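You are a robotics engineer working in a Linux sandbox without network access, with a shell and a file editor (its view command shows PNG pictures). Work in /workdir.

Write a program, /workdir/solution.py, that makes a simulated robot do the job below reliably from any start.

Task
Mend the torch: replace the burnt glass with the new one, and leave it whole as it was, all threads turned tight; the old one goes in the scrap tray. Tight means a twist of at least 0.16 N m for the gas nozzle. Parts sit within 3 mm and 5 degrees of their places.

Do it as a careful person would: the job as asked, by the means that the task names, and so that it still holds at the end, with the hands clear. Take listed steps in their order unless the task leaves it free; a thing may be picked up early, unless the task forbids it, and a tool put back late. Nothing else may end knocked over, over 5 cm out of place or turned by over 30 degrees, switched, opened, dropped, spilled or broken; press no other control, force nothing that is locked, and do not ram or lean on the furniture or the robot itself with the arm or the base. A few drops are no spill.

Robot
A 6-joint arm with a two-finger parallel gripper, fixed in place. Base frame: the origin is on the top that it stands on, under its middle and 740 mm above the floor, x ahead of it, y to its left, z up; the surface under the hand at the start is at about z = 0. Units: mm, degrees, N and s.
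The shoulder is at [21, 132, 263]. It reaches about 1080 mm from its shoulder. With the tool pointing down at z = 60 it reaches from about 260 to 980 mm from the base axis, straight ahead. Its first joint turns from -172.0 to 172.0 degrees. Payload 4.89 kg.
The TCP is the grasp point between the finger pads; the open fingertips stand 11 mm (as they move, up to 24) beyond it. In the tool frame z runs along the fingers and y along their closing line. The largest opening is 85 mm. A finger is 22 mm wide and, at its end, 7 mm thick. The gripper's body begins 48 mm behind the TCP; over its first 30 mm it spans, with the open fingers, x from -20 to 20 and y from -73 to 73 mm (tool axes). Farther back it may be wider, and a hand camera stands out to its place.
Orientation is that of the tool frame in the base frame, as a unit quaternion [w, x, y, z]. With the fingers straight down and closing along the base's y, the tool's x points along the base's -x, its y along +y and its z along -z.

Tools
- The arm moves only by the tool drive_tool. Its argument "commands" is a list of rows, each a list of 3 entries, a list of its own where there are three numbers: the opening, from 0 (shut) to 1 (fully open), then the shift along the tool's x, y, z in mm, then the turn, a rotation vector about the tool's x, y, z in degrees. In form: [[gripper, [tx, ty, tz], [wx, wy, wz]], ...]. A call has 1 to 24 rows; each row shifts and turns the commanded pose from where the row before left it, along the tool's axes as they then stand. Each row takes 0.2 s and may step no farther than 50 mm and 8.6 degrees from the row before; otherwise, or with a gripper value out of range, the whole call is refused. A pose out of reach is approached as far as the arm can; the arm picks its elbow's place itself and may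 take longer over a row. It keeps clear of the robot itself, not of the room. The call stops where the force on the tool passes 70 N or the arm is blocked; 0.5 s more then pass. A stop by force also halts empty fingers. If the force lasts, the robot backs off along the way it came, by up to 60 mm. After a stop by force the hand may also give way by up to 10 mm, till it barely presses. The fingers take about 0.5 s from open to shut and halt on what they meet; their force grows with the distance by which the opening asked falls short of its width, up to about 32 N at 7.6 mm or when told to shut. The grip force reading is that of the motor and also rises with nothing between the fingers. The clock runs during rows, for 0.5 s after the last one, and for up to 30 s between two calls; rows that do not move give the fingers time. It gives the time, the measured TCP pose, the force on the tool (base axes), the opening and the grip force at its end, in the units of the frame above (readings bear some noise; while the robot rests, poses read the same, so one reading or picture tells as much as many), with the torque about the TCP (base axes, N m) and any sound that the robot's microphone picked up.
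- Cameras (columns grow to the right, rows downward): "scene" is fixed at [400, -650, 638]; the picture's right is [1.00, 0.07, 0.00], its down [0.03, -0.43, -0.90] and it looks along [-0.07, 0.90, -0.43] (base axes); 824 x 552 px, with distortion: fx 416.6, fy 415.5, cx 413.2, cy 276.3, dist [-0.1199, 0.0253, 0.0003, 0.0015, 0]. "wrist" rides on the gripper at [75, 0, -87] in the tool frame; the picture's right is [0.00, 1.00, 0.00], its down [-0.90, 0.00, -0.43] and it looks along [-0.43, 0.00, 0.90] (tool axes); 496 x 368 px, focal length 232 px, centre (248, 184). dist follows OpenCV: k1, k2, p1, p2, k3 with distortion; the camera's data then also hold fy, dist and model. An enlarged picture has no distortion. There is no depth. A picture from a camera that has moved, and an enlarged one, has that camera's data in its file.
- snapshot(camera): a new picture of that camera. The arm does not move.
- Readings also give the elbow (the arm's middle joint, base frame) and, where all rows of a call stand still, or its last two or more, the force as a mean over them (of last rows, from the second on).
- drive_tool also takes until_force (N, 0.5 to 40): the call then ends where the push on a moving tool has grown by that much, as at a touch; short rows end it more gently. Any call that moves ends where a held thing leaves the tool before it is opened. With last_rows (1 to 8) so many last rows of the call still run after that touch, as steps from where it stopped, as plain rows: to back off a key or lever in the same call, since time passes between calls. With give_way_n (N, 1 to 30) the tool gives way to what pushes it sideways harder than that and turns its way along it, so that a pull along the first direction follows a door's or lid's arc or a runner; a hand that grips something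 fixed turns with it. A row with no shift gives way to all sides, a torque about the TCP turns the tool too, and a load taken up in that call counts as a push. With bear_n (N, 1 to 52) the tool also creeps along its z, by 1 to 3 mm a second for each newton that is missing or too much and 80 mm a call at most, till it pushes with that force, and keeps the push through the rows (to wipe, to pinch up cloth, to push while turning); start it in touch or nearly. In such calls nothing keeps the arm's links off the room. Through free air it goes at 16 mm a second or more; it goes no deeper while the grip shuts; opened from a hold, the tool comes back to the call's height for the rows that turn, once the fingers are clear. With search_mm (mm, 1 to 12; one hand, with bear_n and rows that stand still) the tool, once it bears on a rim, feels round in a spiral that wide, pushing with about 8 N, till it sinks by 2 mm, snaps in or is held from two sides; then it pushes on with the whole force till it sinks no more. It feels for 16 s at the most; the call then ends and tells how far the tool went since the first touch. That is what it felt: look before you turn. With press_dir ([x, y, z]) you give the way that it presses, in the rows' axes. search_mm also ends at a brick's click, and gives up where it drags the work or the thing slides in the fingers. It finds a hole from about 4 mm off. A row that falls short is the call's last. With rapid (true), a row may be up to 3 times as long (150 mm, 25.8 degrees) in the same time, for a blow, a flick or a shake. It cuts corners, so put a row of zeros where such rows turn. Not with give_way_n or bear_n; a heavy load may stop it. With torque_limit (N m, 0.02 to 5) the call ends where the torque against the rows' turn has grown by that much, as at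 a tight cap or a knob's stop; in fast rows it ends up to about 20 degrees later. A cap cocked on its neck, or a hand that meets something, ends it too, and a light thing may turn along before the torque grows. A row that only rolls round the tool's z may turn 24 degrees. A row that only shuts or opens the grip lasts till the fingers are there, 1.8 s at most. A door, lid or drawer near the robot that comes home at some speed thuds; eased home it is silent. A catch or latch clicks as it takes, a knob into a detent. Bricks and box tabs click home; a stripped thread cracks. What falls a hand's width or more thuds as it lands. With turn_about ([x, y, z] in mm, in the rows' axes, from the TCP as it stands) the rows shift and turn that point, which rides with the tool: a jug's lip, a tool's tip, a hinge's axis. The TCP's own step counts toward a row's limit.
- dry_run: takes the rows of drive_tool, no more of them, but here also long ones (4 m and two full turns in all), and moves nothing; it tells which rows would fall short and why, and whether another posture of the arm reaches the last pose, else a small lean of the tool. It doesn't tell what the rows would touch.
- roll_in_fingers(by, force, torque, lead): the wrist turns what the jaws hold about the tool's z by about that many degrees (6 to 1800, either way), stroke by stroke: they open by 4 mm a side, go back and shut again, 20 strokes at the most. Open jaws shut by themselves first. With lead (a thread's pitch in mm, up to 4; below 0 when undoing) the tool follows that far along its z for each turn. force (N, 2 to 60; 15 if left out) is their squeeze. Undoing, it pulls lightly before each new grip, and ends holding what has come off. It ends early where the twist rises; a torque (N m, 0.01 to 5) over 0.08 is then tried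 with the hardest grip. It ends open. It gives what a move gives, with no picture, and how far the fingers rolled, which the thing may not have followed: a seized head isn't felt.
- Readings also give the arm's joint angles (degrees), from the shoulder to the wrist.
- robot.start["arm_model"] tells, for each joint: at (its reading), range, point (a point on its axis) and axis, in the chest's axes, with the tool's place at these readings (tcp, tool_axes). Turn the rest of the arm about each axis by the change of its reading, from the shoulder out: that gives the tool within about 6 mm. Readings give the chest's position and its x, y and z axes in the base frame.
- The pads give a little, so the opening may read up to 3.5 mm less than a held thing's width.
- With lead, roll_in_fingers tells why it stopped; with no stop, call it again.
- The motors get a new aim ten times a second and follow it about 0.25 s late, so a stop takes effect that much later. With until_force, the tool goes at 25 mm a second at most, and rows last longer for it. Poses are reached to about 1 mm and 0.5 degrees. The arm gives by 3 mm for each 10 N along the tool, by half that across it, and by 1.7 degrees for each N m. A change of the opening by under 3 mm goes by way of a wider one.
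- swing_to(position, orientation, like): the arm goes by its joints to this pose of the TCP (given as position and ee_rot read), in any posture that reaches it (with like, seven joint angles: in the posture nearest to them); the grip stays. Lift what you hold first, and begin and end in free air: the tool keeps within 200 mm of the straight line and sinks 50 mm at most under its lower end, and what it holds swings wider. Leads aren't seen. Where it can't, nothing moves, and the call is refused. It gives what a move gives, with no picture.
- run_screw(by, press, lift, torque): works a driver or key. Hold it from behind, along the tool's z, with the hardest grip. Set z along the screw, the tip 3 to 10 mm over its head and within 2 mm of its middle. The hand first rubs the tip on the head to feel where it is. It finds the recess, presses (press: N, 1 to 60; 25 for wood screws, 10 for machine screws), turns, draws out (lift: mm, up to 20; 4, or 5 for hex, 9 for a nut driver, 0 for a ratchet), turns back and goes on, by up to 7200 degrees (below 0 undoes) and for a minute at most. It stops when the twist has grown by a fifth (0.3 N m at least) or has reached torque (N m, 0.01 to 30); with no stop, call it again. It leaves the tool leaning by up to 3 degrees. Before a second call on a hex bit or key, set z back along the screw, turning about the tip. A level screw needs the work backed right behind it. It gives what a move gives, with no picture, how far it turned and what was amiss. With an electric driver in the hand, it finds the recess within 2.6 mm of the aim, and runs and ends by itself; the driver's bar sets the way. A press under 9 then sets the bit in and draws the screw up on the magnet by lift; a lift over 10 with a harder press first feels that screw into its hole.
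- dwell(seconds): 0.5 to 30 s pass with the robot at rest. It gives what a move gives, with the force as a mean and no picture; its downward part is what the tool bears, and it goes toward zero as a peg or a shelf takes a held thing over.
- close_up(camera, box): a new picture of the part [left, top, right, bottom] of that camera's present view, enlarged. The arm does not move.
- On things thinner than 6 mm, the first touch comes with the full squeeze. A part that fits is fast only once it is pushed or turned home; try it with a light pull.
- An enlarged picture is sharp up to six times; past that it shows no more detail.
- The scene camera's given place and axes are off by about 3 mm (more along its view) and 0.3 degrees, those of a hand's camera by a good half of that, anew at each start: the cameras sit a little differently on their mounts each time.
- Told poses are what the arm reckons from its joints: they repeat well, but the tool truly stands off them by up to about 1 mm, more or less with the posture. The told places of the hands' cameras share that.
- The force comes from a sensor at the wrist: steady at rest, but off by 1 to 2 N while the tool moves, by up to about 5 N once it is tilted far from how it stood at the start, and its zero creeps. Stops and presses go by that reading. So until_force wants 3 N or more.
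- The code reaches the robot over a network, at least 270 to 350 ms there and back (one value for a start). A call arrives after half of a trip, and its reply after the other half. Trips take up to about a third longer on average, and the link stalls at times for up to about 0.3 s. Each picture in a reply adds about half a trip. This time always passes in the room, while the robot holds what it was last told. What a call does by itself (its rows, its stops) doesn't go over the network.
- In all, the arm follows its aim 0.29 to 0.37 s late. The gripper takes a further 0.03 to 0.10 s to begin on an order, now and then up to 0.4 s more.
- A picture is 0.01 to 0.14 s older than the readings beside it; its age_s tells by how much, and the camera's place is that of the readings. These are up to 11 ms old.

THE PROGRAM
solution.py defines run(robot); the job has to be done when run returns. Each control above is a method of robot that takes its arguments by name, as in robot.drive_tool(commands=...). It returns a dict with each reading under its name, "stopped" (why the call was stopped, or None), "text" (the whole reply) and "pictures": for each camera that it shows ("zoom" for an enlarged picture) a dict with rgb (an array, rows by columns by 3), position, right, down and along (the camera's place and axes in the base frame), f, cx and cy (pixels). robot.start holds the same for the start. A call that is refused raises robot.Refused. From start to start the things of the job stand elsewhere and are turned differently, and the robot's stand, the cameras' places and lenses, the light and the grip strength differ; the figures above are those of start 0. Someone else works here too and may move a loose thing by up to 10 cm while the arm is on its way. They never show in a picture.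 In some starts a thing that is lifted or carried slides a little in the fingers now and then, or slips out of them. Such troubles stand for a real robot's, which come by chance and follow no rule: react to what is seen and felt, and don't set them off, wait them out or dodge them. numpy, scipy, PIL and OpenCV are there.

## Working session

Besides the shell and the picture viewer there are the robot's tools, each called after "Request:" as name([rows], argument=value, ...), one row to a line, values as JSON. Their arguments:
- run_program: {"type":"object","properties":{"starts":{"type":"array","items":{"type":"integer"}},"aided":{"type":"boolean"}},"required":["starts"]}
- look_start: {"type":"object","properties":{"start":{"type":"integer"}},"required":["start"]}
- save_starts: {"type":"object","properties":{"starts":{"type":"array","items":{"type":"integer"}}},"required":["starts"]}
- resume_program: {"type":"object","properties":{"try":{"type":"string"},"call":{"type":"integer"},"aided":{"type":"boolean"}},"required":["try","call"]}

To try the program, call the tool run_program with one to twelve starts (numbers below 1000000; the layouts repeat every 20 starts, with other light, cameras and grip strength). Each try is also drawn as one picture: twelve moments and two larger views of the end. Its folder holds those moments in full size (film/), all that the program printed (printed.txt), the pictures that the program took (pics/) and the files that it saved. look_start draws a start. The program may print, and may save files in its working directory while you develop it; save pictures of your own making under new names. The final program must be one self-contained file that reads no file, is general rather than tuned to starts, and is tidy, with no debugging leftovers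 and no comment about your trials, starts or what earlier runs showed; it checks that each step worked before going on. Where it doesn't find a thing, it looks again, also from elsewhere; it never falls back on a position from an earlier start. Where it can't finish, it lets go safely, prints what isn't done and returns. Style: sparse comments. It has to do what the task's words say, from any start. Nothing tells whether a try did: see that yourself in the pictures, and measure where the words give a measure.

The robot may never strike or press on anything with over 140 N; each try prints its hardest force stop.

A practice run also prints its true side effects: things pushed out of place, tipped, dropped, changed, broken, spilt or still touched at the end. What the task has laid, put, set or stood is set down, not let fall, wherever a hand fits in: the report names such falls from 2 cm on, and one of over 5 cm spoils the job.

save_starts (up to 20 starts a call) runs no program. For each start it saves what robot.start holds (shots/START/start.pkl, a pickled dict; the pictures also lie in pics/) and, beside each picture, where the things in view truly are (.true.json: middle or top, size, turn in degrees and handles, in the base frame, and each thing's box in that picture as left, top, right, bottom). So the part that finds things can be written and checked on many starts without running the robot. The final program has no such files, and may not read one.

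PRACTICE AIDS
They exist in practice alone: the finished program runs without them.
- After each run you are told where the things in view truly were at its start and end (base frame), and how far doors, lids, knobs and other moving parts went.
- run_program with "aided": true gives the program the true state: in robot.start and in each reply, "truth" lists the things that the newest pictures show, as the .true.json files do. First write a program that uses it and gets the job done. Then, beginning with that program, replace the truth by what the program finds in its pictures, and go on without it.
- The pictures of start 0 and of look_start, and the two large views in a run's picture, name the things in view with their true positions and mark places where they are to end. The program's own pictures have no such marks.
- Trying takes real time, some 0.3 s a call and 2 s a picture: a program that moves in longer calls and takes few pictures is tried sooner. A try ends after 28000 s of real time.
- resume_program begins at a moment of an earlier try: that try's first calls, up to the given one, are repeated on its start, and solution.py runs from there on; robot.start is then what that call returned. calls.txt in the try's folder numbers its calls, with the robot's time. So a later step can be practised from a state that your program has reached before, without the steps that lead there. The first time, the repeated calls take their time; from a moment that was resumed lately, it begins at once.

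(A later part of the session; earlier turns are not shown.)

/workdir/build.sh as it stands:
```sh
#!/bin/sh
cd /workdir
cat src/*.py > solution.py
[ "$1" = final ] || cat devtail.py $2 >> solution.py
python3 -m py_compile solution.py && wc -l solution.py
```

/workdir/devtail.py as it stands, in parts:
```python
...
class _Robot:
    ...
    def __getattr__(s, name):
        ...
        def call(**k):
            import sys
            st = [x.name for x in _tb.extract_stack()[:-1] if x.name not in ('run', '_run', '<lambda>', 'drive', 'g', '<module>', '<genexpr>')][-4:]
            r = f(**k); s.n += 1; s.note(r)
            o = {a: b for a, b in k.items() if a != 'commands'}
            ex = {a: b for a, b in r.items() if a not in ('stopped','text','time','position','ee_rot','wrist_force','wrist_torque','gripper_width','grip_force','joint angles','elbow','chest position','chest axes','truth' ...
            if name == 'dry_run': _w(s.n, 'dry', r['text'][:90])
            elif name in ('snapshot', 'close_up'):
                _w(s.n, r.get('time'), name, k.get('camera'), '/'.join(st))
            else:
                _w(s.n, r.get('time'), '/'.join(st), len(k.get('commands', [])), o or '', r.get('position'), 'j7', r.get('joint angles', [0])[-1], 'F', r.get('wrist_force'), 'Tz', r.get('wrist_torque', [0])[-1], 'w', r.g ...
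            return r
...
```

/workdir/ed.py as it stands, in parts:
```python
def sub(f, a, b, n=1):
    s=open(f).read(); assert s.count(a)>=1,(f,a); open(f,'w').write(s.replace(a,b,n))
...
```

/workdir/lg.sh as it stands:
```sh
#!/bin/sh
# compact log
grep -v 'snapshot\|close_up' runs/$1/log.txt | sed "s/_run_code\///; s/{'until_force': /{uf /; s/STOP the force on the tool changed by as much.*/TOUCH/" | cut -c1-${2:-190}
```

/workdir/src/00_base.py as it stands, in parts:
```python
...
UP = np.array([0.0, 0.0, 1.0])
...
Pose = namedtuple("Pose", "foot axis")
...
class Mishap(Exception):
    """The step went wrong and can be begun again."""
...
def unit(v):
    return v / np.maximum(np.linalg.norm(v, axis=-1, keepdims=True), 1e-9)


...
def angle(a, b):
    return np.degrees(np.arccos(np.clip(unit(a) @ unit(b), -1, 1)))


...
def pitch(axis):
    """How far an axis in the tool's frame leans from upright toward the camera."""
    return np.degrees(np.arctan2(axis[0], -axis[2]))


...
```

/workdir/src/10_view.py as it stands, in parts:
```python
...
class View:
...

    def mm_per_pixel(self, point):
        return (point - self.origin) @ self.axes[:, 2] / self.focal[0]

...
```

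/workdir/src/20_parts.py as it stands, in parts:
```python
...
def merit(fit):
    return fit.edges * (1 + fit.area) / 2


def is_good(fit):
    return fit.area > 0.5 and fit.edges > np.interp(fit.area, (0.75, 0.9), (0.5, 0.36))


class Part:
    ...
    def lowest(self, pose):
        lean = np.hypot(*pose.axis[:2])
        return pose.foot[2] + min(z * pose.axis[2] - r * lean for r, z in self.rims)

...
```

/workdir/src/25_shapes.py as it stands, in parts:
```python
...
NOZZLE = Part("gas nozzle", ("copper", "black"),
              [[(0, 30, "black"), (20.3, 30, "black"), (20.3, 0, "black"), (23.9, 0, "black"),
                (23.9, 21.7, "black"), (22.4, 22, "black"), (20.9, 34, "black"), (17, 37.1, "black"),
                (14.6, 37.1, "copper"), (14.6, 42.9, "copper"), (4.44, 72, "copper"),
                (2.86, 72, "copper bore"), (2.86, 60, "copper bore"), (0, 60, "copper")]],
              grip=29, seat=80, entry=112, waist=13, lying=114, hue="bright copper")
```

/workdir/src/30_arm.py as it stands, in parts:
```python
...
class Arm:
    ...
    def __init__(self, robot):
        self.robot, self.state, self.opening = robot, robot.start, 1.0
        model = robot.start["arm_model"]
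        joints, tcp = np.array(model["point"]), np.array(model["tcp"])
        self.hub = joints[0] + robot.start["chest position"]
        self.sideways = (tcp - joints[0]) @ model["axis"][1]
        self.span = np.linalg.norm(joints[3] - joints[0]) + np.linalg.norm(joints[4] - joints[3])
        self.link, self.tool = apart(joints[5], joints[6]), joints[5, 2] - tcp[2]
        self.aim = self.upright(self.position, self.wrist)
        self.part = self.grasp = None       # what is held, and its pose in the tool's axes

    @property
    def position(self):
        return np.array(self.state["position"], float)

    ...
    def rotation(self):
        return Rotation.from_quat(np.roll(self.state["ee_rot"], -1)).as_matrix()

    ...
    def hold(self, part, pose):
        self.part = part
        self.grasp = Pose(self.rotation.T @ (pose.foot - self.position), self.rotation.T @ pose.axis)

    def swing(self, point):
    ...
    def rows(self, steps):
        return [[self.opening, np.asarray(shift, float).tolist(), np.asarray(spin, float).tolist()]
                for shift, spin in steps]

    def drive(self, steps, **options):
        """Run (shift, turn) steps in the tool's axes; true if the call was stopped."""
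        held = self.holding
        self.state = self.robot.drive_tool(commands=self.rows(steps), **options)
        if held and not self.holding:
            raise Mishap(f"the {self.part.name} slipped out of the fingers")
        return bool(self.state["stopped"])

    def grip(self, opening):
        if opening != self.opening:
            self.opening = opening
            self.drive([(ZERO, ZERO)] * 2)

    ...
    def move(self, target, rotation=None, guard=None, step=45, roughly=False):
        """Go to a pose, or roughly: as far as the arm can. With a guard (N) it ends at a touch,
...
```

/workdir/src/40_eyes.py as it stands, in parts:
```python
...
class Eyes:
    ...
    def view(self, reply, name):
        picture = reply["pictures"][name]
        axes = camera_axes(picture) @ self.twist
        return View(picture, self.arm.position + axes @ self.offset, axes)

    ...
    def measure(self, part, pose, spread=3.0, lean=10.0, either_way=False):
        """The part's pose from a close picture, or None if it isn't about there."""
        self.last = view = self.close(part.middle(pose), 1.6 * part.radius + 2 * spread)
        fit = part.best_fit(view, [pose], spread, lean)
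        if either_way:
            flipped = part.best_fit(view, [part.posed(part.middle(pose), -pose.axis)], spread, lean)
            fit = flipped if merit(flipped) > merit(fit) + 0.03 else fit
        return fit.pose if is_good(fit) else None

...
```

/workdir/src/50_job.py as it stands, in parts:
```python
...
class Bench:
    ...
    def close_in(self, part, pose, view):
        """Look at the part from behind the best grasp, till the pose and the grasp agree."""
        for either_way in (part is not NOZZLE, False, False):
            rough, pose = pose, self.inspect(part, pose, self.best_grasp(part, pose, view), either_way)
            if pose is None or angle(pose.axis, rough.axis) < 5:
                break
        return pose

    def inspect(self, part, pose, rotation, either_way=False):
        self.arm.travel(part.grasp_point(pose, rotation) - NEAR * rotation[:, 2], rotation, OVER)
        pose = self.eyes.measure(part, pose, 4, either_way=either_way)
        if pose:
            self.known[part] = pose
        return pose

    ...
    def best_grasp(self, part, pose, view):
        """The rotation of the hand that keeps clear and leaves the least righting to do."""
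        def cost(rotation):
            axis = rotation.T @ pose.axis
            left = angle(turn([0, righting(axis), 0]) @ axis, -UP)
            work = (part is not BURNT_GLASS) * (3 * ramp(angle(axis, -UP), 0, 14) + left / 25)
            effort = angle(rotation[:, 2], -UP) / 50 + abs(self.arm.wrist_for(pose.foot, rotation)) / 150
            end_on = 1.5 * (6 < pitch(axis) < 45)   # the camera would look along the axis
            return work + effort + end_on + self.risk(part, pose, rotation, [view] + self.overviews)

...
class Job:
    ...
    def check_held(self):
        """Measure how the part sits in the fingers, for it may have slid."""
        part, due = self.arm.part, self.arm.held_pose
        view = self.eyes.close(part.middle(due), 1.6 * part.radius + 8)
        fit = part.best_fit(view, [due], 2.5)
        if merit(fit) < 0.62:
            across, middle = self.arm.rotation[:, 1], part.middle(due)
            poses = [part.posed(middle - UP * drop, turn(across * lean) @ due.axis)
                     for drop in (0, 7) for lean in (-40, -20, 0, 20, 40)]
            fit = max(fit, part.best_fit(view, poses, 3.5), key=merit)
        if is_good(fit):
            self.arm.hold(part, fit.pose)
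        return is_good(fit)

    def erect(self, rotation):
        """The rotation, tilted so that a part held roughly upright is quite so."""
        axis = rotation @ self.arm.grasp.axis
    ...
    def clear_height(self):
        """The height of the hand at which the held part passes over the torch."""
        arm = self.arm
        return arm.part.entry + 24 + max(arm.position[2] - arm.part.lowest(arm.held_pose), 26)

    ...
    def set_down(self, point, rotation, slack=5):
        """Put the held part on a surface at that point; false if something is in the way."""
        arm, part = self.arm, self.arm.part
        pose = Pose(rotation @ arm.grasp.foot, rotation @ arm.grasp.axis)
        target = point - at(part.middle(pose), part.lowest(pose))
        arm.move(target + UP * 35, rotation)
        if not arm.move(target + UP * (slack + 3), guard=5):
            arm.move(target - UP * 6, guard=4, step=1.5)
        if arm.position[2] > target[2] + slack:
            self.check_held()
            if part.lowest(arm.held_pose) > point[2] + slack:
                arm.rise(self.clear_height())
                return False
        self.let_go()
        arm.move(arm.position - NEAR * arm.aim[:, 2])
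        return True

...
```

```bash
cd /workdir && sed -i "s/'mean force')/'mean force','stops so far')/" devtail.py; ./lg.sh 020_start34 400 | sed "s/{'stopped in row[^}]*}//; s/{'stops so far[^}]*}//" | awk '($1>=186 && $1<=235) {p=1} ($1+0>235){p=0} p' | cut -c1-190; cat runs/020_start34/printed.txt
```

```text
186 351.2 park/carry/travel/move 12  [370.6, 300.2, 164.8] j7 -29.7 F [0.4, 0.3, 0.0] Tz -0.01 w 28.5  
    fit 55 gas nozzle [374.29 302.21 162.49] lean 2.5 e 0.21 a 0.29 ([370.0, 298.0, 140.0], 0)
    fit 55 gas nozzle [375.34 305.84 165.24] lean 40.7 e 0.22 a 0.33 ([370.0, 298.0, 140.0], 0)
189 358.2 free_hand/park/set_down/move 5  [370.9, 300.0, 64.5] j7 -30.2 F [0.0, 0.2, -0.4] Tz 0.01 w 28.5  
190 359.7 free_hand/park/set_down/move 1 {uf 5} [371.1, 300.2, 60.6] j7 -30.2 F [-0.4, 0.7, 1.3] Tz 0.01 w 28.5  STOP stopped in row 1: the force on the tool changed by as much as was aske
    fit 57 gas nozzle [369.34 299.04  68.14] lean 1.1 e 0.14 a 0.18 ([370.0, 299.0, 36.0], 0)
    fit 57 gas nozzle [375.81 305.89  61.33] lean 40.8 e 0.21 a 0.31 ([370.0, 299.0, 36.0], 0)
192 366.1 park/set_down/rise/move 5  [370.2, 299.9, 165.4] j7 -30.2 F [0.7, 0.8, -0.5] Tz -0.01 w 28.5  
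193 369.6 park/carry/travel/move 12  [420.1, 10.1, 165.0] j7 -60.2 F [0.0, 0.9, -0.6] Tz 0.0 w 28.5  
    fit 58 gas nozzle [415.92   7.15 170.65] lean 1.5 e 0.12 a 0.33 ([419.0, 9.0, 140.0], 0)
    fit 58 gas nozzle [427.77  14.84 162.17] lean 40.1 e 0.25 a 0.35 ([419.0, 9.0, 140.0], 0)
196 376.8 free_hand/park/set_down/move 5  [420.3, 9.3, 64.2] j7 -60.0 F [0.5, 0.1, 1.1] Tz 0.01 w 0.0  STOP stopped in row 5: the held thing left the tool; the commanded pose is 
197 378.6 attempt/free_hand/let_go/grip 2  [420.3, 9.3, 64.2] j7 -60.0 F [0.4, -0.1, 1.1] Tz 0.01 w 65.7  
198 380.6 attempt/free_hand/rise/move 5  [420.0, 10.2, 199.8] j7 -60.0 F [0.1, 0.2, -0.6] Tz -0.02 w 65.7  
199 382.9 sits/inspect/travel/move 6  [370.0, 154.6, 200.4] j7 -0.6 F [0.5, 0.5, 0.6] Tz -0.02 w 65.7  
200 384.3 sits/inspect/travel/move 2  [370.3, 154.2, 185.6] j7 0.1 F [0.6, 0.5, 0.8] Tz 0.0 w 65.7  
    fit 60 brass gas ring [369.87 155.6  103.2 ] lean 0.5 e 0.93 a 0.95 ([370.0, 156.0, 103.0], 0)
202 386.9 look_from/travel/rise/move 4  [370.5, 154.8, 320.2] j7 0.0 F [0.3, 0.7, 0.1] Tz -0.03 w 65.7  
203 389.2 find/look_from/travel/move 6  [460.3, 9.5, 320.0] j7 -0.4 F [0.3, 0.7, 0.4] Tz 0.0 w 65.7  
    fit 62 gas nozzle [316.    -1.76  16.92] lean 113.8 e 0.96 a 0.98 ([317.0, -1.0, 19.0], 114)
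206 dry every row is in reach
207 395.0 close_in/inspect/travel/move 6  [348.1, 1.3, 199.2] j7 -28.5 F [1.6, -0.3, 1.1] Tz 0.03 w 65.7  
208 396.8 close_in/inspect/travel/move 4  [348.1, 1.0, 99.2] j7 -28.9 F [0.6, 0.4, 0.7] Tz 0.03 w 65.7  
    fit 63 gas nozzle [316.72  -1.34  18.35] lean 113.6 e 0.91 a 0.97 ([317.0, -1.0, 19.0], 114)
210 399.2 fit_in/take/pick/move 2  [346.2, 1.4, 84.3] j7 -29.2 F [0.6, 0.4, 0.6] Tz 0.03 w 65.7  
211 402.1 fit_in/take/pick/move 9 {uf 6} [340.2, 0.9, 41.1] j7 -29.0 F [0.8, -0.5, 1.0] Tz 0.01 w 65.7  
    fit 64 gas nozzle [316.81  -1.68  18.45] lean 113.7 e 0.89 a 0.98 ([317.0, -1.0, 19.0], 114)
213 404.6 take/pick/close_on/grip 2  [340.3, 1.1, 41.3] j7 -29.0 F [1.4, -0.1, 1.1] Tz 0.01 w 48.0  
214 406.7 fit_in/take/pick/move 1 {uf 10} [340.1, 1.3, 69.1] j7 -29.1 F [0.6, 0.0, -1.5] Tz -0.01 w 48.0  
215 408.8 take/pick/rise/move 5  [340.5, 1.0, 177.3] j7 -29.7 F [0.6, -0.4, -1.1] Tz -0.01 w 48.0  
    fit 65 gas nozzle [316.94  -1.38 154.3 ] lean 113.1 e 0.90 a 0.98 ([317.0, -1.0, 155.0], 114)
217 413.8 right/carry/travel/move 15  [429.2, 315.4, 176.8] j7 30.0 F [0.6, -0.1, -0.7] Tz 0.0 w 48.0  
218 416.0 fit_in/take/right/move 6  [429.8, 315.0, 177.1] j7 20.2 F [2.3, -1.3, -0.7] Tz -0.03 w 48.0  
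219 418.0 take/right/set_down/move 5  [460.9, 311.7, 69.9] j7 19.4 F [2.1, -1.2, -0.3] Tz -0.02 w 48.0  
220 419.8 take/right/set_down/move 1 {uf 5} [460.6, 311.9, 51.6] j7 19.0 F [2.5, -1.6, -0.4] Tz -0.04 w 48.0  
221 423.5 take/right/set_down/move 15 {uf 4} [460.6, 312.3, 35.2] j7 19.4 F [2.6, -1.2, 0.7] Tz -0.04 w 48.0  STOP stopped in row 14: the force on the tool changed by as much as was ask
222 425.1 right/set_down/let_go/grip 2  [460.5, 312.3, 35.1] j7 19.4 F [2.1, -1.6, 0.7] Tz -0.04 w 65.1  
223 426.6 take/right/set_down/move 3  [492.7, 309.2, 86.1] j7 18.1 F [2.6, -1.0, 0.8] Tz -0.01 w 65.1  
224 428.3 take/right/rise/move 3  [492.7, 309.3, 149.7] j7 18.6 F [2.3, -1.2, 0.2] Tz -0.04 w 65.1  
225 430.5 fit_in/take/right/move 6  [492.8, 308.9, 149.8] j7 26.2 F [0.9, 0.4, 0.5] Tz 0.01 w 65.1  
226 432.5 look_from/travel/rise/move 5  [492.7, 309.7, 319.9] j7 26.7 F [-0.1, 0.4, -0.1] Tz -0.01 w 65.1  
227 434.5 find/look_from/travel/move 5  [429.9, 315.5, 319.9] j7 0.0 F [-0.1, 0.7, 0.3] Tz -0.01 w 65.1  
    fit 67 gas nozzle [415.86 311.79  16.36] lean 112.9 e 0.91 a 0.98 ([416.0, 311.0, 19.0], 114)
230 dry every row is in reach
231 441.1 close_in/inspect/travel/move 11  [393.3, 303.0, 200.5] j7 46.1 F [-0.9, 1.6, 0.2] Tz -0.19 w 65.1  
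232 443.0 close_in/inspect/travel/move 4  [392.4, 303.5, 83.8] j7 46.1 F [-0.9, 1.5, 0.8] Tz -0.18 w 65.1  
    fit 68 gas nozzle [415.67 311.59  18.78] lean 113.7 e 0.79 a 0.91 ([416.0, 311.0, 19.0], 114)
234 445.4 fit_in/take/pick/move 2  [401.6, 303.9, 74.4] j7 45.4 F [-1.5, 1.4, 0.8] Tz -0.18 w 65.1  
235 448.2 fit_in/take/pick/move 9 {uf 6} [428.3, 304.4, 38.4] j7 43.3 F [-1.1, 1.6, 0.8] Tz -0.2 w 65.1  
    fit 69 gas nozzle [416.03 311.2   18.79] lean 113.9 e 0.69 a 0.81 ([416.0, 311.0, 19.0], 114)
While screwing the gas nozzle tight: the gas nozzle is caught.
While screwing the gas nozzle tight: the hand met something.
While screwing the gas nozzle tight: the gas nozzle slipped out of the fingers.
While screwing the gas nozzle tight: the gas nozzle slipped out of the fingers.
The torch is mended.
calls 325 pics 86 real 754
```

```bash
cd /workdir && ./lg.sh 020_start34 400 | sed "s/{'stopped in row[^}]*}//; s/{'stops so far[^}]*}//" | awk '($1+0>=158 && $1+0<=186) {p=1} ($1+0>186){p=0} p' | cut -c1-230
```

```text
158 292.8 look_from/travel/rise/move 4  [370.2, 154.4, 319.9] j7 -0.2 F [0.6, 0.6, 0.2] Tz -0.03 w 47.1  
159 294.7 find/look_from/travel/move 5  [370.9, 300.3, 320.1] j7 -0.1 F [0.2, -0.2, 0.6] Tz -0.01 w 47.1  
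    fit 47 gas nozzle [370.22 300.33  35.93] lean 0.1 e 0.95 a 0.88 ([371.0, 300.0, 36.0], 0)
162 dry every row is in reach
163 301.1 close_in/inspect/travel/move 7  [370.7, 299.6, 89.0] j7 1.9 F [0.5, 0.5, 0.8] Tz 0.01 w 47.1  
    fit 48 gas nozzle [370.68 300.03  35.64] lean 0.1 e 0.88 a 0.89 ([371.0, 300.0, 36.0], 0)
165 303.8 fit_in/take/pick/grip 2  [370.7, 299.7, 89.1] j7 1.9 F [0.2, 0.5, 0.5] Tz 0.01 w 65.1  
166 305.2 fit_in/take/pick/move 2  [370.7, 299.8, 74.1] j7 1.9 F [0.2, -0.1, 0.7] Tz 0.0 w 65.1  
167 308.1 fit_in/take/pick/move 10 {uf 6} [370.9, 300.2, 29.0] j7 2.4 F [0.0, 0.2, 0.8] Tz 0.0 w 65.1  
    fit 49 gas nozzle [370.74 300.22  35.73] lean 0.1 e 0.64 a 0.95 ([371.0, 300.0, 36.0], 0)
169 310.7 take/pick/close_on/grip 2  [370.9, 300.4, 29.0] j7 2.3 F [0.5, 0.2, 0.7] Tz 0.0 w 46.8  
170 313.2 fit_in/take/pick/move 1 {uf 10} [371.2, 300.7, 60.7] j7 1.8 F [0.1, 1.3, 6.0] Tz -0.03 w 28.8  STOP stopped in row 1: the force on the tool passed its limit at 70 N (the 
171 315.2 carry/travel/rise/move 5  [370.6, 300.3, 163.4] j7 1.7 F [0.4, 0.8, -1.3] Tz -0.01 w 28.8  
172 317.4 park/carry/travel/move 6  [370.9, 300.2, 165.3] j7 -29.9 F [0.6, 0.5, -0.9] Tz -0.01 w 28.8  
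    fit 50 gas nozzle [373.55 299.77 170.51] lean 0.6 e 0.11 a 0.21 ([370.0, 299.0, 141.0], 0)
    fit 50 gas nozzle [376.73 306.47 162.62] lean 40.8 e 0.19 a 0.36 ([370.0, 299.0, 141.0], 0)
175 324.4 free_hand/park/set_down/move 5  [370.3, 299.8, 64.9] j7 -29.9 F [0.0, 0.9, -0.3] Tz 0.0 w 28.8  
176 325.9 free_hand/park/set_down/move 1 {uf 5} [370.5, 299.9, 60.5] j7 -29.9 F [0.0, 0.2, 0.7] Tz 0.0 w 28.8  STOP stopped in row 1: the force on the tool changed by as much as was aske
    fit 52 gas nozzle [373.33 299.77  64.93] lean 0.8 e 0.22 a 0.19 ([369.0, 298.0, 36.0], 0)
    fit 52 gas nozzle [374.22 304.5   62.5 ] lean 40.4 e 0.19 a 0.30 ([369.0, 298.0, 36.0], 0)
178 332.5 park/set_down/rise/move 5  [370.1, 299.6, 165.2] j7 -29.9 F [0.1, 0.5, -1.3] Tz -0.01 w 28.8  
179 335.9 park/carry/travel/move 12  [419.3, 10.1, 164.4] j7 -30.4 F [-0.1, 0.4, -0.8] Tz 0.0 w 20.8  
    fit 53 gas nozzle [418.96  11.12 174.12] lean 1.1 e 0.11 a 0.07 ([418.0, 10.0, 124.0], 1)
    fit 53 gas nozzle [421.77  15.94 168.52] lean 19.4 e 0.27 a 0.10 ([418.0, 10.0, 124.0], 1)
182 342.8 free_hand/park/set_down/move 5  [422.3, 9.1, 74.5] j7 -29.6 F [-2.5, 0.8, 28.9] Tz 0.01 w 22.0  
183 344.2 free_hand/park/set_down/move 2  [422.6, 9.0, 68.8] j7 -30.2 F [-0.7, -2.8, 42.2] Tz -0.03 w 25.7  
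184 345.8 free_hand/park/set_down/move 2  [421.4, 9.5, 60.5] j7 -30.0 F [1.2, -0.2, -0.5] Tz 0.0 w 28.5  STOP stopped in row 2: the force on the tool passed its limit at 70 N (the 
185 347.9 carry/travel/rise/move 5  [420.6, 9.6, 165.4] j7 -30.1 F [0.0, 0.6, -1.2] Tz -0.02 w 28.5  
186 351.2 park/carry/travel/move 12  [370.6, 300.2, 164.8] j7 -29.7 F [0.4, 0.3, 0.0] Tz -0.01 w 28.5  
    fit 55 gas nozzle [374.29 302.21 162.49] lean 2.5 e 0.21 a 0.29 ([370.0, 298.0, 140.0], 0)
    fit 55 gas nozzle [375.34 305.84 165.24] lean 40.7 e 0.22 a 0.33 ([370.0, 298.0, 140.0], 0)
```

```bash
cd /workdir && cat ed.py && python3 - <<'EOF'
from ed import *
sub(A, '''        self.part = self.grasp = None       # what is held, and its pose in the tool's axes
''', '''        self.part = self.grasp = None       # what is held, and its pose in the tool's axes
        self.width = None                   # the opening at which it is held
        self.doubt = 0.0                    # how much lower it may hang than is known
''')
sub(A, '''        self.part = part
        self.grasp = Pose(self.rotation.T @ (pose.foot - self.position), self.rotation.T @ pose.axis)
''', '''        self.part, self.width, self.doubt = part, self.state["gripper_width"], 0.0
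        self.grasp = Pose(self.rotation.T @ (pose.foot - self.position), self.rotation.T @ pose.axis)

    def lose_track(self):
        self.width = self.state["gripper_width"] if self.holding else None
        self.doubt = 0.7 * self.part.height
''')
sub(A, '''        held = self.holding
        self.state = self.robot.drive_tool(commands=self.rows(steps), **options)
        if held and not self.holding:
            raise Mishap(f"the {self.part.name} slipped out of the fingers")
''', '''        self.state = self.robot.drive_tool(commands=self.rows(steps), **options)
        if self.width and abs(self.state["gripper_width"] - self.width) > 4:
            self.lose_track()
            raise Mishap(f"the {self.part.name} slipped {'in' if self.holding else 'out of'} the fingers")
''')
sub(A, '''            self.opening = opening
            self.drive''', '''            self.opening, self.width = opening, None
            self.drive''')
sub(J, '''        if is_good(fit):
            self.arm.hold(part, fit.pose)
        return is_good(fit)
''', '''        if is_good(fit):
            self.arm.hold(part, fit.pose)
        else:
            self.arm.lose_track()
        return is_good(fit)
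''')
sub(J, '''        return arm.part.entry + 24 + max(arm.position[2] - arm.part.lowest(arm.held_pose), 26)''',
'''        return arm.part.entry + 24 + arm.doubt + max(arm.position[2] - arm.part.lowest(arm.held_pose), 26)''')
sub(J, '''        arm.move(target + UP * 35, rotation)
        if not arm.move(target + UP * (slack + 3), guard=5):
            arm.move(target - UP * 6, guard=4, step=1.5)
        if arm.position[2] > target[2] + slack:
            self.check_held()
            if part.lowest(arm.held_pose) > point[2] + slack:
''', '''        arm.move(target + UP * (max(35, part.height) + arm.doubt), rotation)
        if not arm.move(target + UP * (slack + 3 + arm.doubt), guard=5):
            arm.move(target - UP * 6, guard=4, step=1.5)
        if arm.position[2] > target[2] + slack:
            self.check_held()
            if part.lowest(arm.held_pose) > point[2] + slack + arm.doubt:
''')
sub(J, '''        for either_way in (part is not NOZZLE, False, False):
            rough, pose = pose, self.inspect(part, pose, self.best_grasp(part, pose, view), either_way)
            if pose is None or angle(pose.axis, rough.axis) < 5:
                break
''', '''        either_way = part is not NOZZLE
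        for _ in range(3):
            rough, pose = pose, self.inspect(part, pose, self.best_grasp(part, pose, view), either_way)
            if pose is None or angle(pose.axis, rough.axis) < 5:
                break
            either_way = either_way and self.eyes.last.end_on(pose)
''')
sub(J, '''            end_on = 1.5 * (6 < pitch(axis) < 45)   # the camera would look along the axis''',
'''            end_on = 1.5 * (6 < pitch(axis) % 180 < 45)     # the camera would look along the axis''')
sub(Y, '''            fit = flipped if merit(flipped) > merit(fit) + 0.03 else fit
''', '''            if merit(flipped) > merit(fit) + (0.2 if view.end_on(flipped.pose) else 0.04):
                fit = flipped
''')
sub(V, '''    def mm_per_pixel(self, point):''', '''    def end_on(self, pose):
        return abs(unit(self.origin - pose.foot) @ pose.axis) > np.cos(np.radians(15))

    def mm_per_pixel(self, point):''')
EOF
./lg.sh 020_start56 400 | sed "s/{'stopped in row[^}]*}//" | grep -n "new glass" | cut -c1-170; cat runs/020_start56/printed.txt
```

```text
def sub(f, a, b, n=1):
    s=open(f).read(); assert s.count(a)>=1,(f,a); open(f,'w').write(s.replace(a,b,n))
def between(f, a, b, new):
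    s=open(f).read(); i=s.index(a); j=s.index(b,i); open(f,'w').write(s[:i]+new+s[j:])
B,V,P,S,A,Y,J=['src/%s.py'%n for n in ('00_base','10_view','20_parts','25_shapes','30_arm','40_eyes','50_job')]
94:    fit 30 new glass [304.33 173.29  13.4 ] lean 12.7 e 0.92 a 0.91 ([305.0, 173.0, 12.0], 13)
98:    fit 31 new glass [305.22 171.97  13.04] lean 21.0 e 0.80 a 0.93 ([305.0, 173.0, 12.0], 13)
99:    fit 31 new glass [305.5  172.27  11.85] lean 160.4 e 0.91 a 0.93 ([305.0, 173.0, 12.0], 13)
102:    fit 32 new glass [305.93 172.52  11.62] lean 160.3 e 0.79 a 0.92 ([305.0, 173.0, 12.0], 13)
105:    fit 33 new glass [305.19 172.81  13.4 ] lean 159.3 e 0.55 a 0.84 ([305.0, 173.0, 12.0], 13)
110:    fit 34 new glass [621.5  250.28 125.45] lean 159.8 e 0.47 a 0.90 ([622.0, 251.0, 124.0], 13)
111:    fit 34 new glass [621.7  250.36 125.27] lean 159.4 e 0.48 a 0.90 ([622.0, 251.0, 124.0], 13)
120:    fit 37 new glass [626.12 250.25   8.17] lean 171.1 e 0.92 a 0.98 ([625.0, 250.0, 9.0], 0)
123:    fit 38 new glass [624.45 250.15   9.27] lean 0.1 e 0.85 a 0.88 ([625.0, 250.0, 9.0], 0)
124:    fit 38 new glass [623.98 250.04  11.92] lean 177.6 e 0.66 a 0.83 ([625.0, 250.0, 9.0], 0)
127:    fit 39 new glass [624.12 249.97   8.39] lean 0.2 e 0.86 a 0.91 ([625.0, 250.0, 9.0], 0)
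132:    fit 40 new glass [519.19 104.98 121.37] lean 0.5 e 0.86 a 0.93 ([520.0, 105.0, 122.0], 0)
134:    fit 41 new glass [520.12 104.38 105.09] lean 0.2 e 0.86 a 0.94 ([521.0, 104.0, 105.0], 0)
139:    fit 42 new glass [519.11 105.32  90.59] lean 0.7 e 0.65 a 0.96 ([520.0, 105.0, 91.0], 1)
142:    fit 43 new glass [518.83 105.24  91.11] lean 0.2 e 0.76 a 0.96 ([520.0, 105.0, 91.0], 0)
144:    fit 44 new glass [518.93 105.14  91.13] lean 0.1 e 0.75 a 0.95 ([520.0, 105.0, 91.0], 0)
While fitting the new glass: the new glass is caught.
The torch is mended.
calls 230 pics 60 real 504
```

```bash
cd /workdir && ./build.sh dev && cat > st.sh <<'EOF'
#!/bin/sh
# summary of a batch
for d in runs/$1_start*; do echo "$(basename $d): $(tr '\n' '|' < $d/printed.txt | cut -c1-${2:-330})"; done
EOF
chmod +x st.sh
```

```text
1346 solution.py
```

Request:
run_program(starts=[34,56,20,21,22,23,25,26,28,31,32,33], aided=true)

```text
start 34: the program ran to its end; ended at 463 s after 229 calls; force stops 0; side effects: none; picture: runs/021_start34/film.png
truly, at the start (base frame, mm): new glass middle [257.0, 294.0, 9.0], turned -49.0 degrees; gas nozzle middle [370.0, 155.0, 116.0], turned 0.0 degrees; scrap top [660.0, 85.0, 4.0], turned -31.0 degrees; leaflet middle [456.0, 518.0, 133.0], turned 12.0 degrees
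truly, at the end (base frame, mm): gas nozzle middle [370.0, 155.0, 116.0], turned 22.0 degrees; burnt glass middle [659.0, 85.0, 13.0], turned -9.0 degrees; scrap top [660.0, 85.0, 4.0], turned -31.0 degrees; scrap tray middle [660.0, 85.0, 13.0], turned -31.0 degrees; leaflet middle [456.0, 518.0, 133.0], turned 12.0 degrees
While fitting the gas ring: the brass gas ring isn't between the fingers.
The torch is mended.
calls 229 pics 62 real 570

start 56: the program ran to its end; ended at 434 s after 218 calls; force stops 0; side effects: none; picture: runs/021_start56/film.png
truly, at the start (base frame, mm): new glass middle [305.0, 173.0, 12.0], turned -173.0 degrees; gas nozzle middle [520.0, 105.0, 116.0], turned 0.0 degrees; scrap top [796.0, 250.0, 4.0], turned -6.0 degrees
truly, at the end (base frame, mm): gas nozzle middle [520.0, 105.0, 116.0], turned 24.0 degrees; burnt glass middle [796.0, 250.0, 13.0], turned 12.0 degrees; scrap top [796.0, 250.0, 4.0], turned -6.0 degrees; leaflet middle [593.0, 464.0, 133.0], turned -9.0 degrees; scrap tray middle [796.0, 250.0, 13.0], turned -6.0 degrees
The torch is mended.
calls 218 pics 58 real 520

start 20: the program ran to its end; ended at 514 s after 261 calls; force stops 0; side effects: none; picture: runs/021_start20/film.png
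truly, at the start (base frame, mm): new glass middle [322.0, 162.0, 9.0], turned -28.0 degrees; gas nozzle middle [570.0, 205.0, 116.0], turned 0.0 degrees; scrap top [928.0, 248.0, 4.0], turned -28.0 degrees
truly, at the end (base frame, mm): gas nozzle middle [570.0, 205.0, 116.0], turned 29.0 degrees; burnt glass middle [917.0, 244.0, 13.0], turned -1.0 degrees; scrap top [928.0, 248.0, 4.0], turned -28.0 degrees; leaflet middle [578.0, 426.0, 133.0], turned 0.0 degrees
While fitting the new glass: the new glass isn't between the fingers.
The torch is mended.
calls 261 pics 72 real 622

start 21: the program ran to its end; ended at 431 s after 209 calls; force stops 0; side effects: none; picture: runs/021_start21/film.png
truly, at the start (base frame, mm): new glass middle [367.0, 183.0, 9.0], turned -123.0 degrees; gas nozzle middle [470.0, 205.0, 116.0], turned 0.0 degrees; scrap top [786.0, 229.0, 4.0], turned -27.0 degrees; leaflet middle [411.0, 539.0, 133.0], turned -11.0 degrees
truly, at the end (base frame, mm): gas nozzle middle [470.0, 205.0, 116.0], turned 6.0 degrees; burnt glass middle [786.0, 229.0, 13.0], turned -3.0 degrees; scrap top [786.0, 229.0, 4.0], turned -27.0 degrees; leaflet middle [411.0, 539.0, 133.0], turned -11.0 degrees; scrap tray middle [786.0, 229.0, 13.0], turned -27.0 degrees
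The torch is mended.
calls 209 pics 54 real 516

start 22: the program ran to its end; ended at 475 s after 244 calls; force stops 0; side effects: lh burnt was dropped, not set down; picture: runs/021_start22/film.png
truly, at the start (base frame, mm): new glass middle [625.0, 67.0, 9.0], turned -172.0 degrees; gas nozzle middle [470.0, 205.0, 116.0], turned 0.0 degrees; scrap top [774.0, 171.0, 4.0], turned -17.0 degrees
truly, at the end (base frame, mm): gas nozzle middle [470.0, 205.0, 116.0], turned 30.0 degrees; burnt glass middle [784.0, 156.0, 19.0], turned -31.0 degrees; scrap top [774.0, 171.0, 4.0], turned -17.0 degrees; leaflet middle [372.0, 504.0, 133.0], turned -12.0 degrees; scrap tray middle [774.0, 171.0, 13.0], turned -17.0 degrees
While putting the burnt glass in the scrap tray: the burnt glass slipped out of the fingers.
Gave up putting the burnt glass in the scrap tray: the burnt glass is nowhere to be seen.
Not done: putting the burnt glass in the scrap tray.
calls 244 pics 81 real 572

start 23: the program ran to its end; ended at 413 s after 204 calls; force stops 0; side effects: none; picture: runs/021_start23/film.png
truly, at the start (base frame, mm): new glass middle [545.0, 105.0, 9.0], turned 9.0 degrees; gas nozzle middle [520.0, 205.0, 116.0], turned 0.0 degrees; scrap top [844.0, 222.0, 4.0], turned -13.0 degrees; leaflet middle [508.0, 490.0, 133.0], turned 18.0 degrees
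truly, at the end (base frame, mm): gas nozzle middle [520.0, 205.0, 116.0], turned 24.0 degrees; burnt glass middle [844.0, 222.0, 13.0], turned -3.0 degrees; scrap top [844.0, 222.0, 4.0], turned -13.0 degrees; leaflet middle [508.0, 490.0, 133.0], turned 18.0 degrees
The torch is mended.
calls 204 pics 54 real 488

start 25: the program ran to its end; ended at 428 s after 204 calls; force stops 0; side effects: none; picture: runs/021_start25/film.png
truly, at the start (base frame, mm): new glass middle [484.0, -1.0, 9.0], turned -106.0 degrees; gas nozzle middle [470.0, 155.0, 116.0], turned 0.0 degrees; scrap top [746.0, 334.0, 4.0], turned 0.0 degrees
truly, at the end (base frame, mm): gas nozzle middle [470.0, 155.0, 116.0], turned 18.0 degrees; burnt glass middle [746.0, 335.0, 13.0], turned 13.0 degrees; scrap top [746.0, 334.0, 4.0], turned 0.0 degrees; leaflet middle [372.0, 430.0, 133.0], turned 7.0 degrees
The torch is mended.
calls 204 pics 52 real 499

start 26: the program ran to its end; ended at 410 s after 205 calls; force stops 0; side effects: none; picture: runs/021_start26/film.png
truly, at the start (base frame, mm): new glass middle [298.0, 332.0, 9.0], turned -41.0 degrees; gas nozzle middle [470.0, 155.0, 116.0], turned 0.0 degrees; scrap top [779.0, 284.0, 4.0], turned -18.0 degrees; leaflet middle [492.0, 495.0, 133.0], turned 6.0 degrees
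truly, at the end (base frame, mm): gas nozzle middle [470.0, 155.0, 116.0], turned 25.0 degrees; burnt glass middle [779.0, 284.0, 13.0], turned -2.0 degrees; scrap top [779.0, 284.0, 4.0], turned -18.0 degrees; leaflet middle [492.0, 495.0, 133.0], turned 6.0 degrees
The torch is mended.
calls 205 pics 53 real 484

start 28: the program ran to its end; ended at 547 s after 289 calls; force stops 0; side effects: none; picture: runs/021_start28/film.png
truly, at the start (base frame, mm): new glass middle [438.0, 397.0, 9.0], turned 56.0 degrees; gas nozzle middle [570.0, 255.0, 116.0], turned 0.0 degrees; scrap top [901.0, 369.0, 4.0], turned 30.0 degrees
truly, at the end (base frame, mm): gas nozzle middle [570.0, 255.0, 116.0], turned 25.0 degrees; burnt glass middle [889.0, 364.0, 13.0], turned 2.0 degrees; scrap top [901.0, 369.0, 4.0], turned 30.0 degrees; leaflet middle [581.0, 606.0, 133.0], turned -7.0 degrees
While fitting the gas ring: the brass gas ring slipped out of the fingers.
The torch is mended.
calls 289 pics 78 real 659

start 31: the program ran to its end; ended at 460 s after 220 calls; force stops 0; side effects: none; picture: runs/021_start31/film.png
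truly, at the start (base frame, mm): new glass middle [884.0, -181.0, 9.0], turned 162.0 degrees; gas nozzle middle [630.0, -255.0, 116.0], turned 180.0 degrees; scrap top [321.0, -288.0, 4.0], turned -179.0 degrees
truly, at the end (base frame, mm): gas nozzle middle [630.0, -255.0, 116.0], turned -144.0 degrees; burnt glass middle [321.0, -288.0, 13.0], turned 149.0 degrees; scrap top [321.0, -288.0, 4.0], turned -179.0 degrees; leaflet middle [632.0, -593.0, 133.0], turned 173.0 degrees; scrap tray middle [321.0, -288.0, 13.0], turned -179.0 degrees
While fitting the new glass: the new glass isn't between the fingers.
The torch is mended.
calls 220 pics 58 real 545

start 32: the program ran to its end; ended at 437 s after 219 calls; force stops 0; side effects: none; picture: runs/021_start32/film.png
truly, at the start (base frame, mm): new glass middle [549.0, 399.0, 9.0], turned -83.0 degrees; gas nozzle middle [570.0, 255.0, 116.0], turned 0.0 degrees; scrap top [865.0, 406.0, 4.0], turned -17.0 degrees; leaflet middle [513.0, 576.0, 133.0], turned -1.0 degrees
truly, at the end (base frame, mm): gas nozzle middle [570.0, 255.0, 116.0], turned 30.0 degrees; burnt glass middle [855.0, 401.0, 13.0], turned 5.0 degrees; scrap top [865.0, 406.0, 4.0], turned -17.0 degrees; leaflet middle [513.0, 576.0, 133.0], turned -1.0 degrees
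While fitting the gas ring: the brass gas ring isn't between the fingers.
The torch is mended.
calls 219 pics 57 real 512

start 33: the program ran to its end; ended at 566 s after 276 calls; force stops 0; side effects: none; picture: runs/021_start33/film.png
truly, at the start (base frame, mm): new glass middle [428.0, -300.0, 9.0], turned 128.0 degrees; gas nozzle middle [583.0, -223.0, 116.0], turned -45.0 degrees; scrap top [794.0, -413.0, 4.0], turned -47.0 degrees; leaflet middle [661.0, 14.0, 133.0], turned -39.0 degrees
truly, at the end (base frame, mm): gas nozzle middle [583.0, -223.0, 116.0], turned -57.0 degrees; burnt glass middle [794.0, -413.0, 13.0], turned -48.0 degrees; scrap top [794.0, -413.0, 4.0], turned -47.0 degrees; leaflet middle [661.0, 14.0, 133.0], turned -39.0 degrees; scrap tray middle [794.0, -413.0, 13.0], turned -47.0 degrees
While taking off the gas ring: the brass gas ring slipped out of the fingers.
While taking off the gas ring: a finger met something beside the brass gas ring.
While screwing the gas nozzle tight: the gas nozzle slipped in the fingers.
The torch is mended.
calls 276 pics 76 real 651
```

```bash
cd /workdir && ./lg.sh 021_start22 400 | sed "s/{'stopped in row[^}]*}//" | awk '/scrap\/take\/pick|slip/ && !p {p=1} p{print; n++} n>48{exit}' | cut -c1-170
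```

```text
87 167.2 scrap/take/pick/grip 2  [468.7, 204.8, 174.4] j7 0.0 F [1.2, -0.4, -0.1] Tz -0.01 w 47.6  
88 168.5 scrap/take/pick/move 2  [470.0, 205.0, 159.6] j7 0.0 F [1.6, -0.1, 0.2] Tz -0.01 w 47.6  
89 171.3 scrap/take/pick/move 9 {uf 6} [469.4, 205.2, 114.6] j7 0.0 F [1.5, -0.1, 0.0] Tz -0.02 w 47.6  
    fit 25 burnt glass [469.13 204.61  90.84] lean 0.4 e 0.70 a 0.83 ([470.0, 205.0, 91.0], 0)
91 173.6 take/pick/close_on/grip 2  [469.5, 205.2, 114.7] j7 -0.2 F [1.3, -0.1, -0.4] Tz 0.0 w 29.6  
92 175.1 scrap/take/pick/move 1 {uf 10} [469.0, 204.9, 126.6] j7 0.0 F [1.3, -0.1, -0.4] Tz 0.0 w 29.6  
93 176.4 take/pick/rise/move 2  [469.0, 205.0, 145.3] j7 0.0 F [1.1, -0.4, -0.9] Tz -0.02 w 29.6  
94 179.7 find_tray/look_from/travel/move 12  [771.5, 168.9, 145.0] j7 -0.1 F [1.9, -0.3, -0.6] Tz -0.01 w 0.0 {'heard': 'thud'} 
95 181.4 attempt/free_hand/let_go/grip 2  [772.0, 169.1, 145.0] j7 -0.1 F [1.0, -0.4, -0.3] Tz -0.01 w 46.8  
96 182.9 attempt/free_hand/rise/move 3  [772.0, 169.1, 200.2] j7 -0.1 F [1.1, -0.7, -0.2] Tz 0.0 w 46.8  
97 184.7 find/look_from/travel/move 4  [771.2, 167.9, 320.3] j7 -0.2 F [1.5, -0.6, -0.8] Tz 0.0 w 46.8  
    fit 27 burnt glass [781.45 155.24   8.37] lean 6.4 e 0.10 a 0.09 ([784.0, 156.0, 19.0], 90)
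    fit 28 burnt glass [624.02  67.23  11.15] lean 0.3 e 0.83 a 0.01 ([784.0, 156.0, 19.0], 90)
102 191.6 find/look_from/travel/move 5  [628.6, 66.2, 319.2] j7 0.1 F [1.6, -0.6, -0.2] Tz -0.04 w 46.8  
    fit 31 burnt glass [624.22  65.63   8.98] lean 173.8 e 0.89 a 0.01 ([784.0, 156.0, 19.0], 90)
    fit 32 burnt glass [818.74 120.67   5.62] lean 77.6 e 0.77 a 0.93 ([784.0, 156.0, 19.0], 90)
106 198.5 find/look_from/travel/move 6  [819.1, 121.6, 319.9] j7 0.0 F [0.9, -0.1, -0.2] Tz -0.01 w 46.8  
    fit 34 burnt glass [782.74 155.35  15.82] lean 94.4 e 0.15 a 0.84 ([784.0, 156.0, 19.0], 90)
109 203.7 find/look_from/travel/move 10  [469.3, 204.5, 320.2] j7 0.4 F [2.2, 0.2, -0.3] Tz -0.01 w 46.8  
    fit 36 burnt glass [622.53  65.66   8.86] lean 0.3 e 0.94 a 0.01 ([784.0, 156.0, 19.0], 90)
    fit 37 burnt glass [805.42 121.7   11.63] lean 18.3 e 0.06 a 0.00 ([784.0, 156.0, 19.0], 90)
113 209.8 find/look_from/travel/move 6  [540.3, 0.2, 318.3] j7 -0.2 F [1.5, -0.1, -0.4] Tz 0.0 w 46.8  
    fit 39 burnt glass [622.95  65.73   9.96] lean 0.2 e 0.93 a 0.01 ([784.0, 156.0, 19.0], 90)
    fit 40 burnt glass [786.2  150.86   7.36] lean 150.0 e 0.31 a 0.90 ([784.0, 156.0, 19.0], 90)
117 218.1 find/look_from/travel/move 13  [299.0, 414.9, 319.7] j7 -0.2 F [1.4, -0.2, -0.5] Tz -0.01 w 46.8  
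    fit 42 burnt glass [201.31 505.86   9.88] lean 164.5 e 0.33 a 0.05 ([784.0, 156.0, 19.0], 90)
    fit 43 burnt glass [470.48 615.59  23.16] lean 77.1 e 0.33 a 0.75 ([784.0, 156.0, 19.0], 90)
    fit 44 burnt glass [741.23 213.85   1.  ] lean 22.6 e 0.45 a 0.82 ([784.0, 156.0, 19.0], 90)
122 228.4 find/look_from/travel/move 14  [731.4, 215.7, 320.3] j7 -0.1 F [0.9, -0.4, -0.6] Tz 0.0 w 46.8  
    fit 46 burnt glass [810.17 122.02  16.03] lean 172.6 e 0.24 a 0.32 ([784.0, 156.0, 19.0], 90)
    fit 47 burnt glass [623.62  67.32  11.56] lean 0.2 e 0.90 a 0.01 ([784.0, 156.0, 19.0], 90)
126 235.4 find/look_from/travel/move 6  [752.0, 400.4, 319.5] j7 0.2 F [1.6, -0.4, -0.2] Tz -0.01 w 46.8  
    fit 49 burnt glass [789.78 163.69   9.25] lean 39.4 e 0.19 a 0.86 ([784.0, 156.0, 19.0], 90)
129 241.2 find/look_from/travel/move 11  [862.3, 0.1, 321.5] j7 0.0 F [2.1, -0.3, 0.5] Tz 0.0 w 46.8  
    fit 51 burnt glass [783.69 156.18  18.85] lean 125.1 e 0.32 a 0.84 ([784.0, 156.0, 19.0], 90)
132 247.2 find/look_from/travel/move 13  [476.6, -241.3, 318.9] j7 -0.1 F [1.8, -0.1, -0.1] Tz -0.02 w 46.8  
    fit 53 burnt glass [610.39  56.29  17.03] lean 90.4 e 0.38 a 0.43 ([784.0, 156.0, 19.0], 90)
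    fit 54 burnt glass [624.17  65.88   8.93] lean 0.2 e 0.99 a 0.03 ([784.0, 156.0, 19.0], 90)
    fit 55 burnt glass [706.01 103.56   9.  ] lean 0.0 e 0.00 a 0.00 ([784.0, 156.0, 19.0], 90)
137 255.9 find/look_from/travel/move 13  [499.3, 231.1, 319.6] j7 -0.1 F [1.4, -0.9, 0.1] Tz 0.01 w 46.8  
    fit 57 new glass [622.94  66.19   9.05] lean 0.2 e 0.93 a 0.95 ([625.0, 67.0, 9.0], 0)
140 260.6 find/look_from/travel/move 6  [622.9, 65.3, 318.2] j7 -0.2 F [1.1, -0.5, 0.0] Tz -0.01 w 46.8  
    fit 59 new glass [625.13  66.04   8.68] lean 11.7 e 0.97 a 0.96 ([625.0, 67.0, 9.0], 0)
143 dry every row is in reach
144 266.1 close_in/inspect/travel/move 7  [625.0, 66.7, 93.2] j7 4.9 F [2.1, -0.7, 0.5] Tz 0.0 w 46.8  
    fit 60 new glass [623.69  66.64   9.4 ] lean 0.3 e 0.92 a 0.94 ([625.0, 67.0, 9.0], 0)
    fit 60 new glass [623.26  66.72  12.01] lean 177.8 e 0.73 a 0.88 ([625.0, 67.0, 9.0], 0)
146 268.5 fit_in/take/pick/move 2  [623.6, 66.3, 77.9] j7 5.1 F [1.7, -0.8, 0.1] Tz -0.01 w 46.8  
147 271.5 fit_in/take/pick/move 10 {uf 6} [623.5, 66.5, 32.7] j7 5.2 F [1.9, 0.1, 0.3] Tz 0.02 w 46.8  
```

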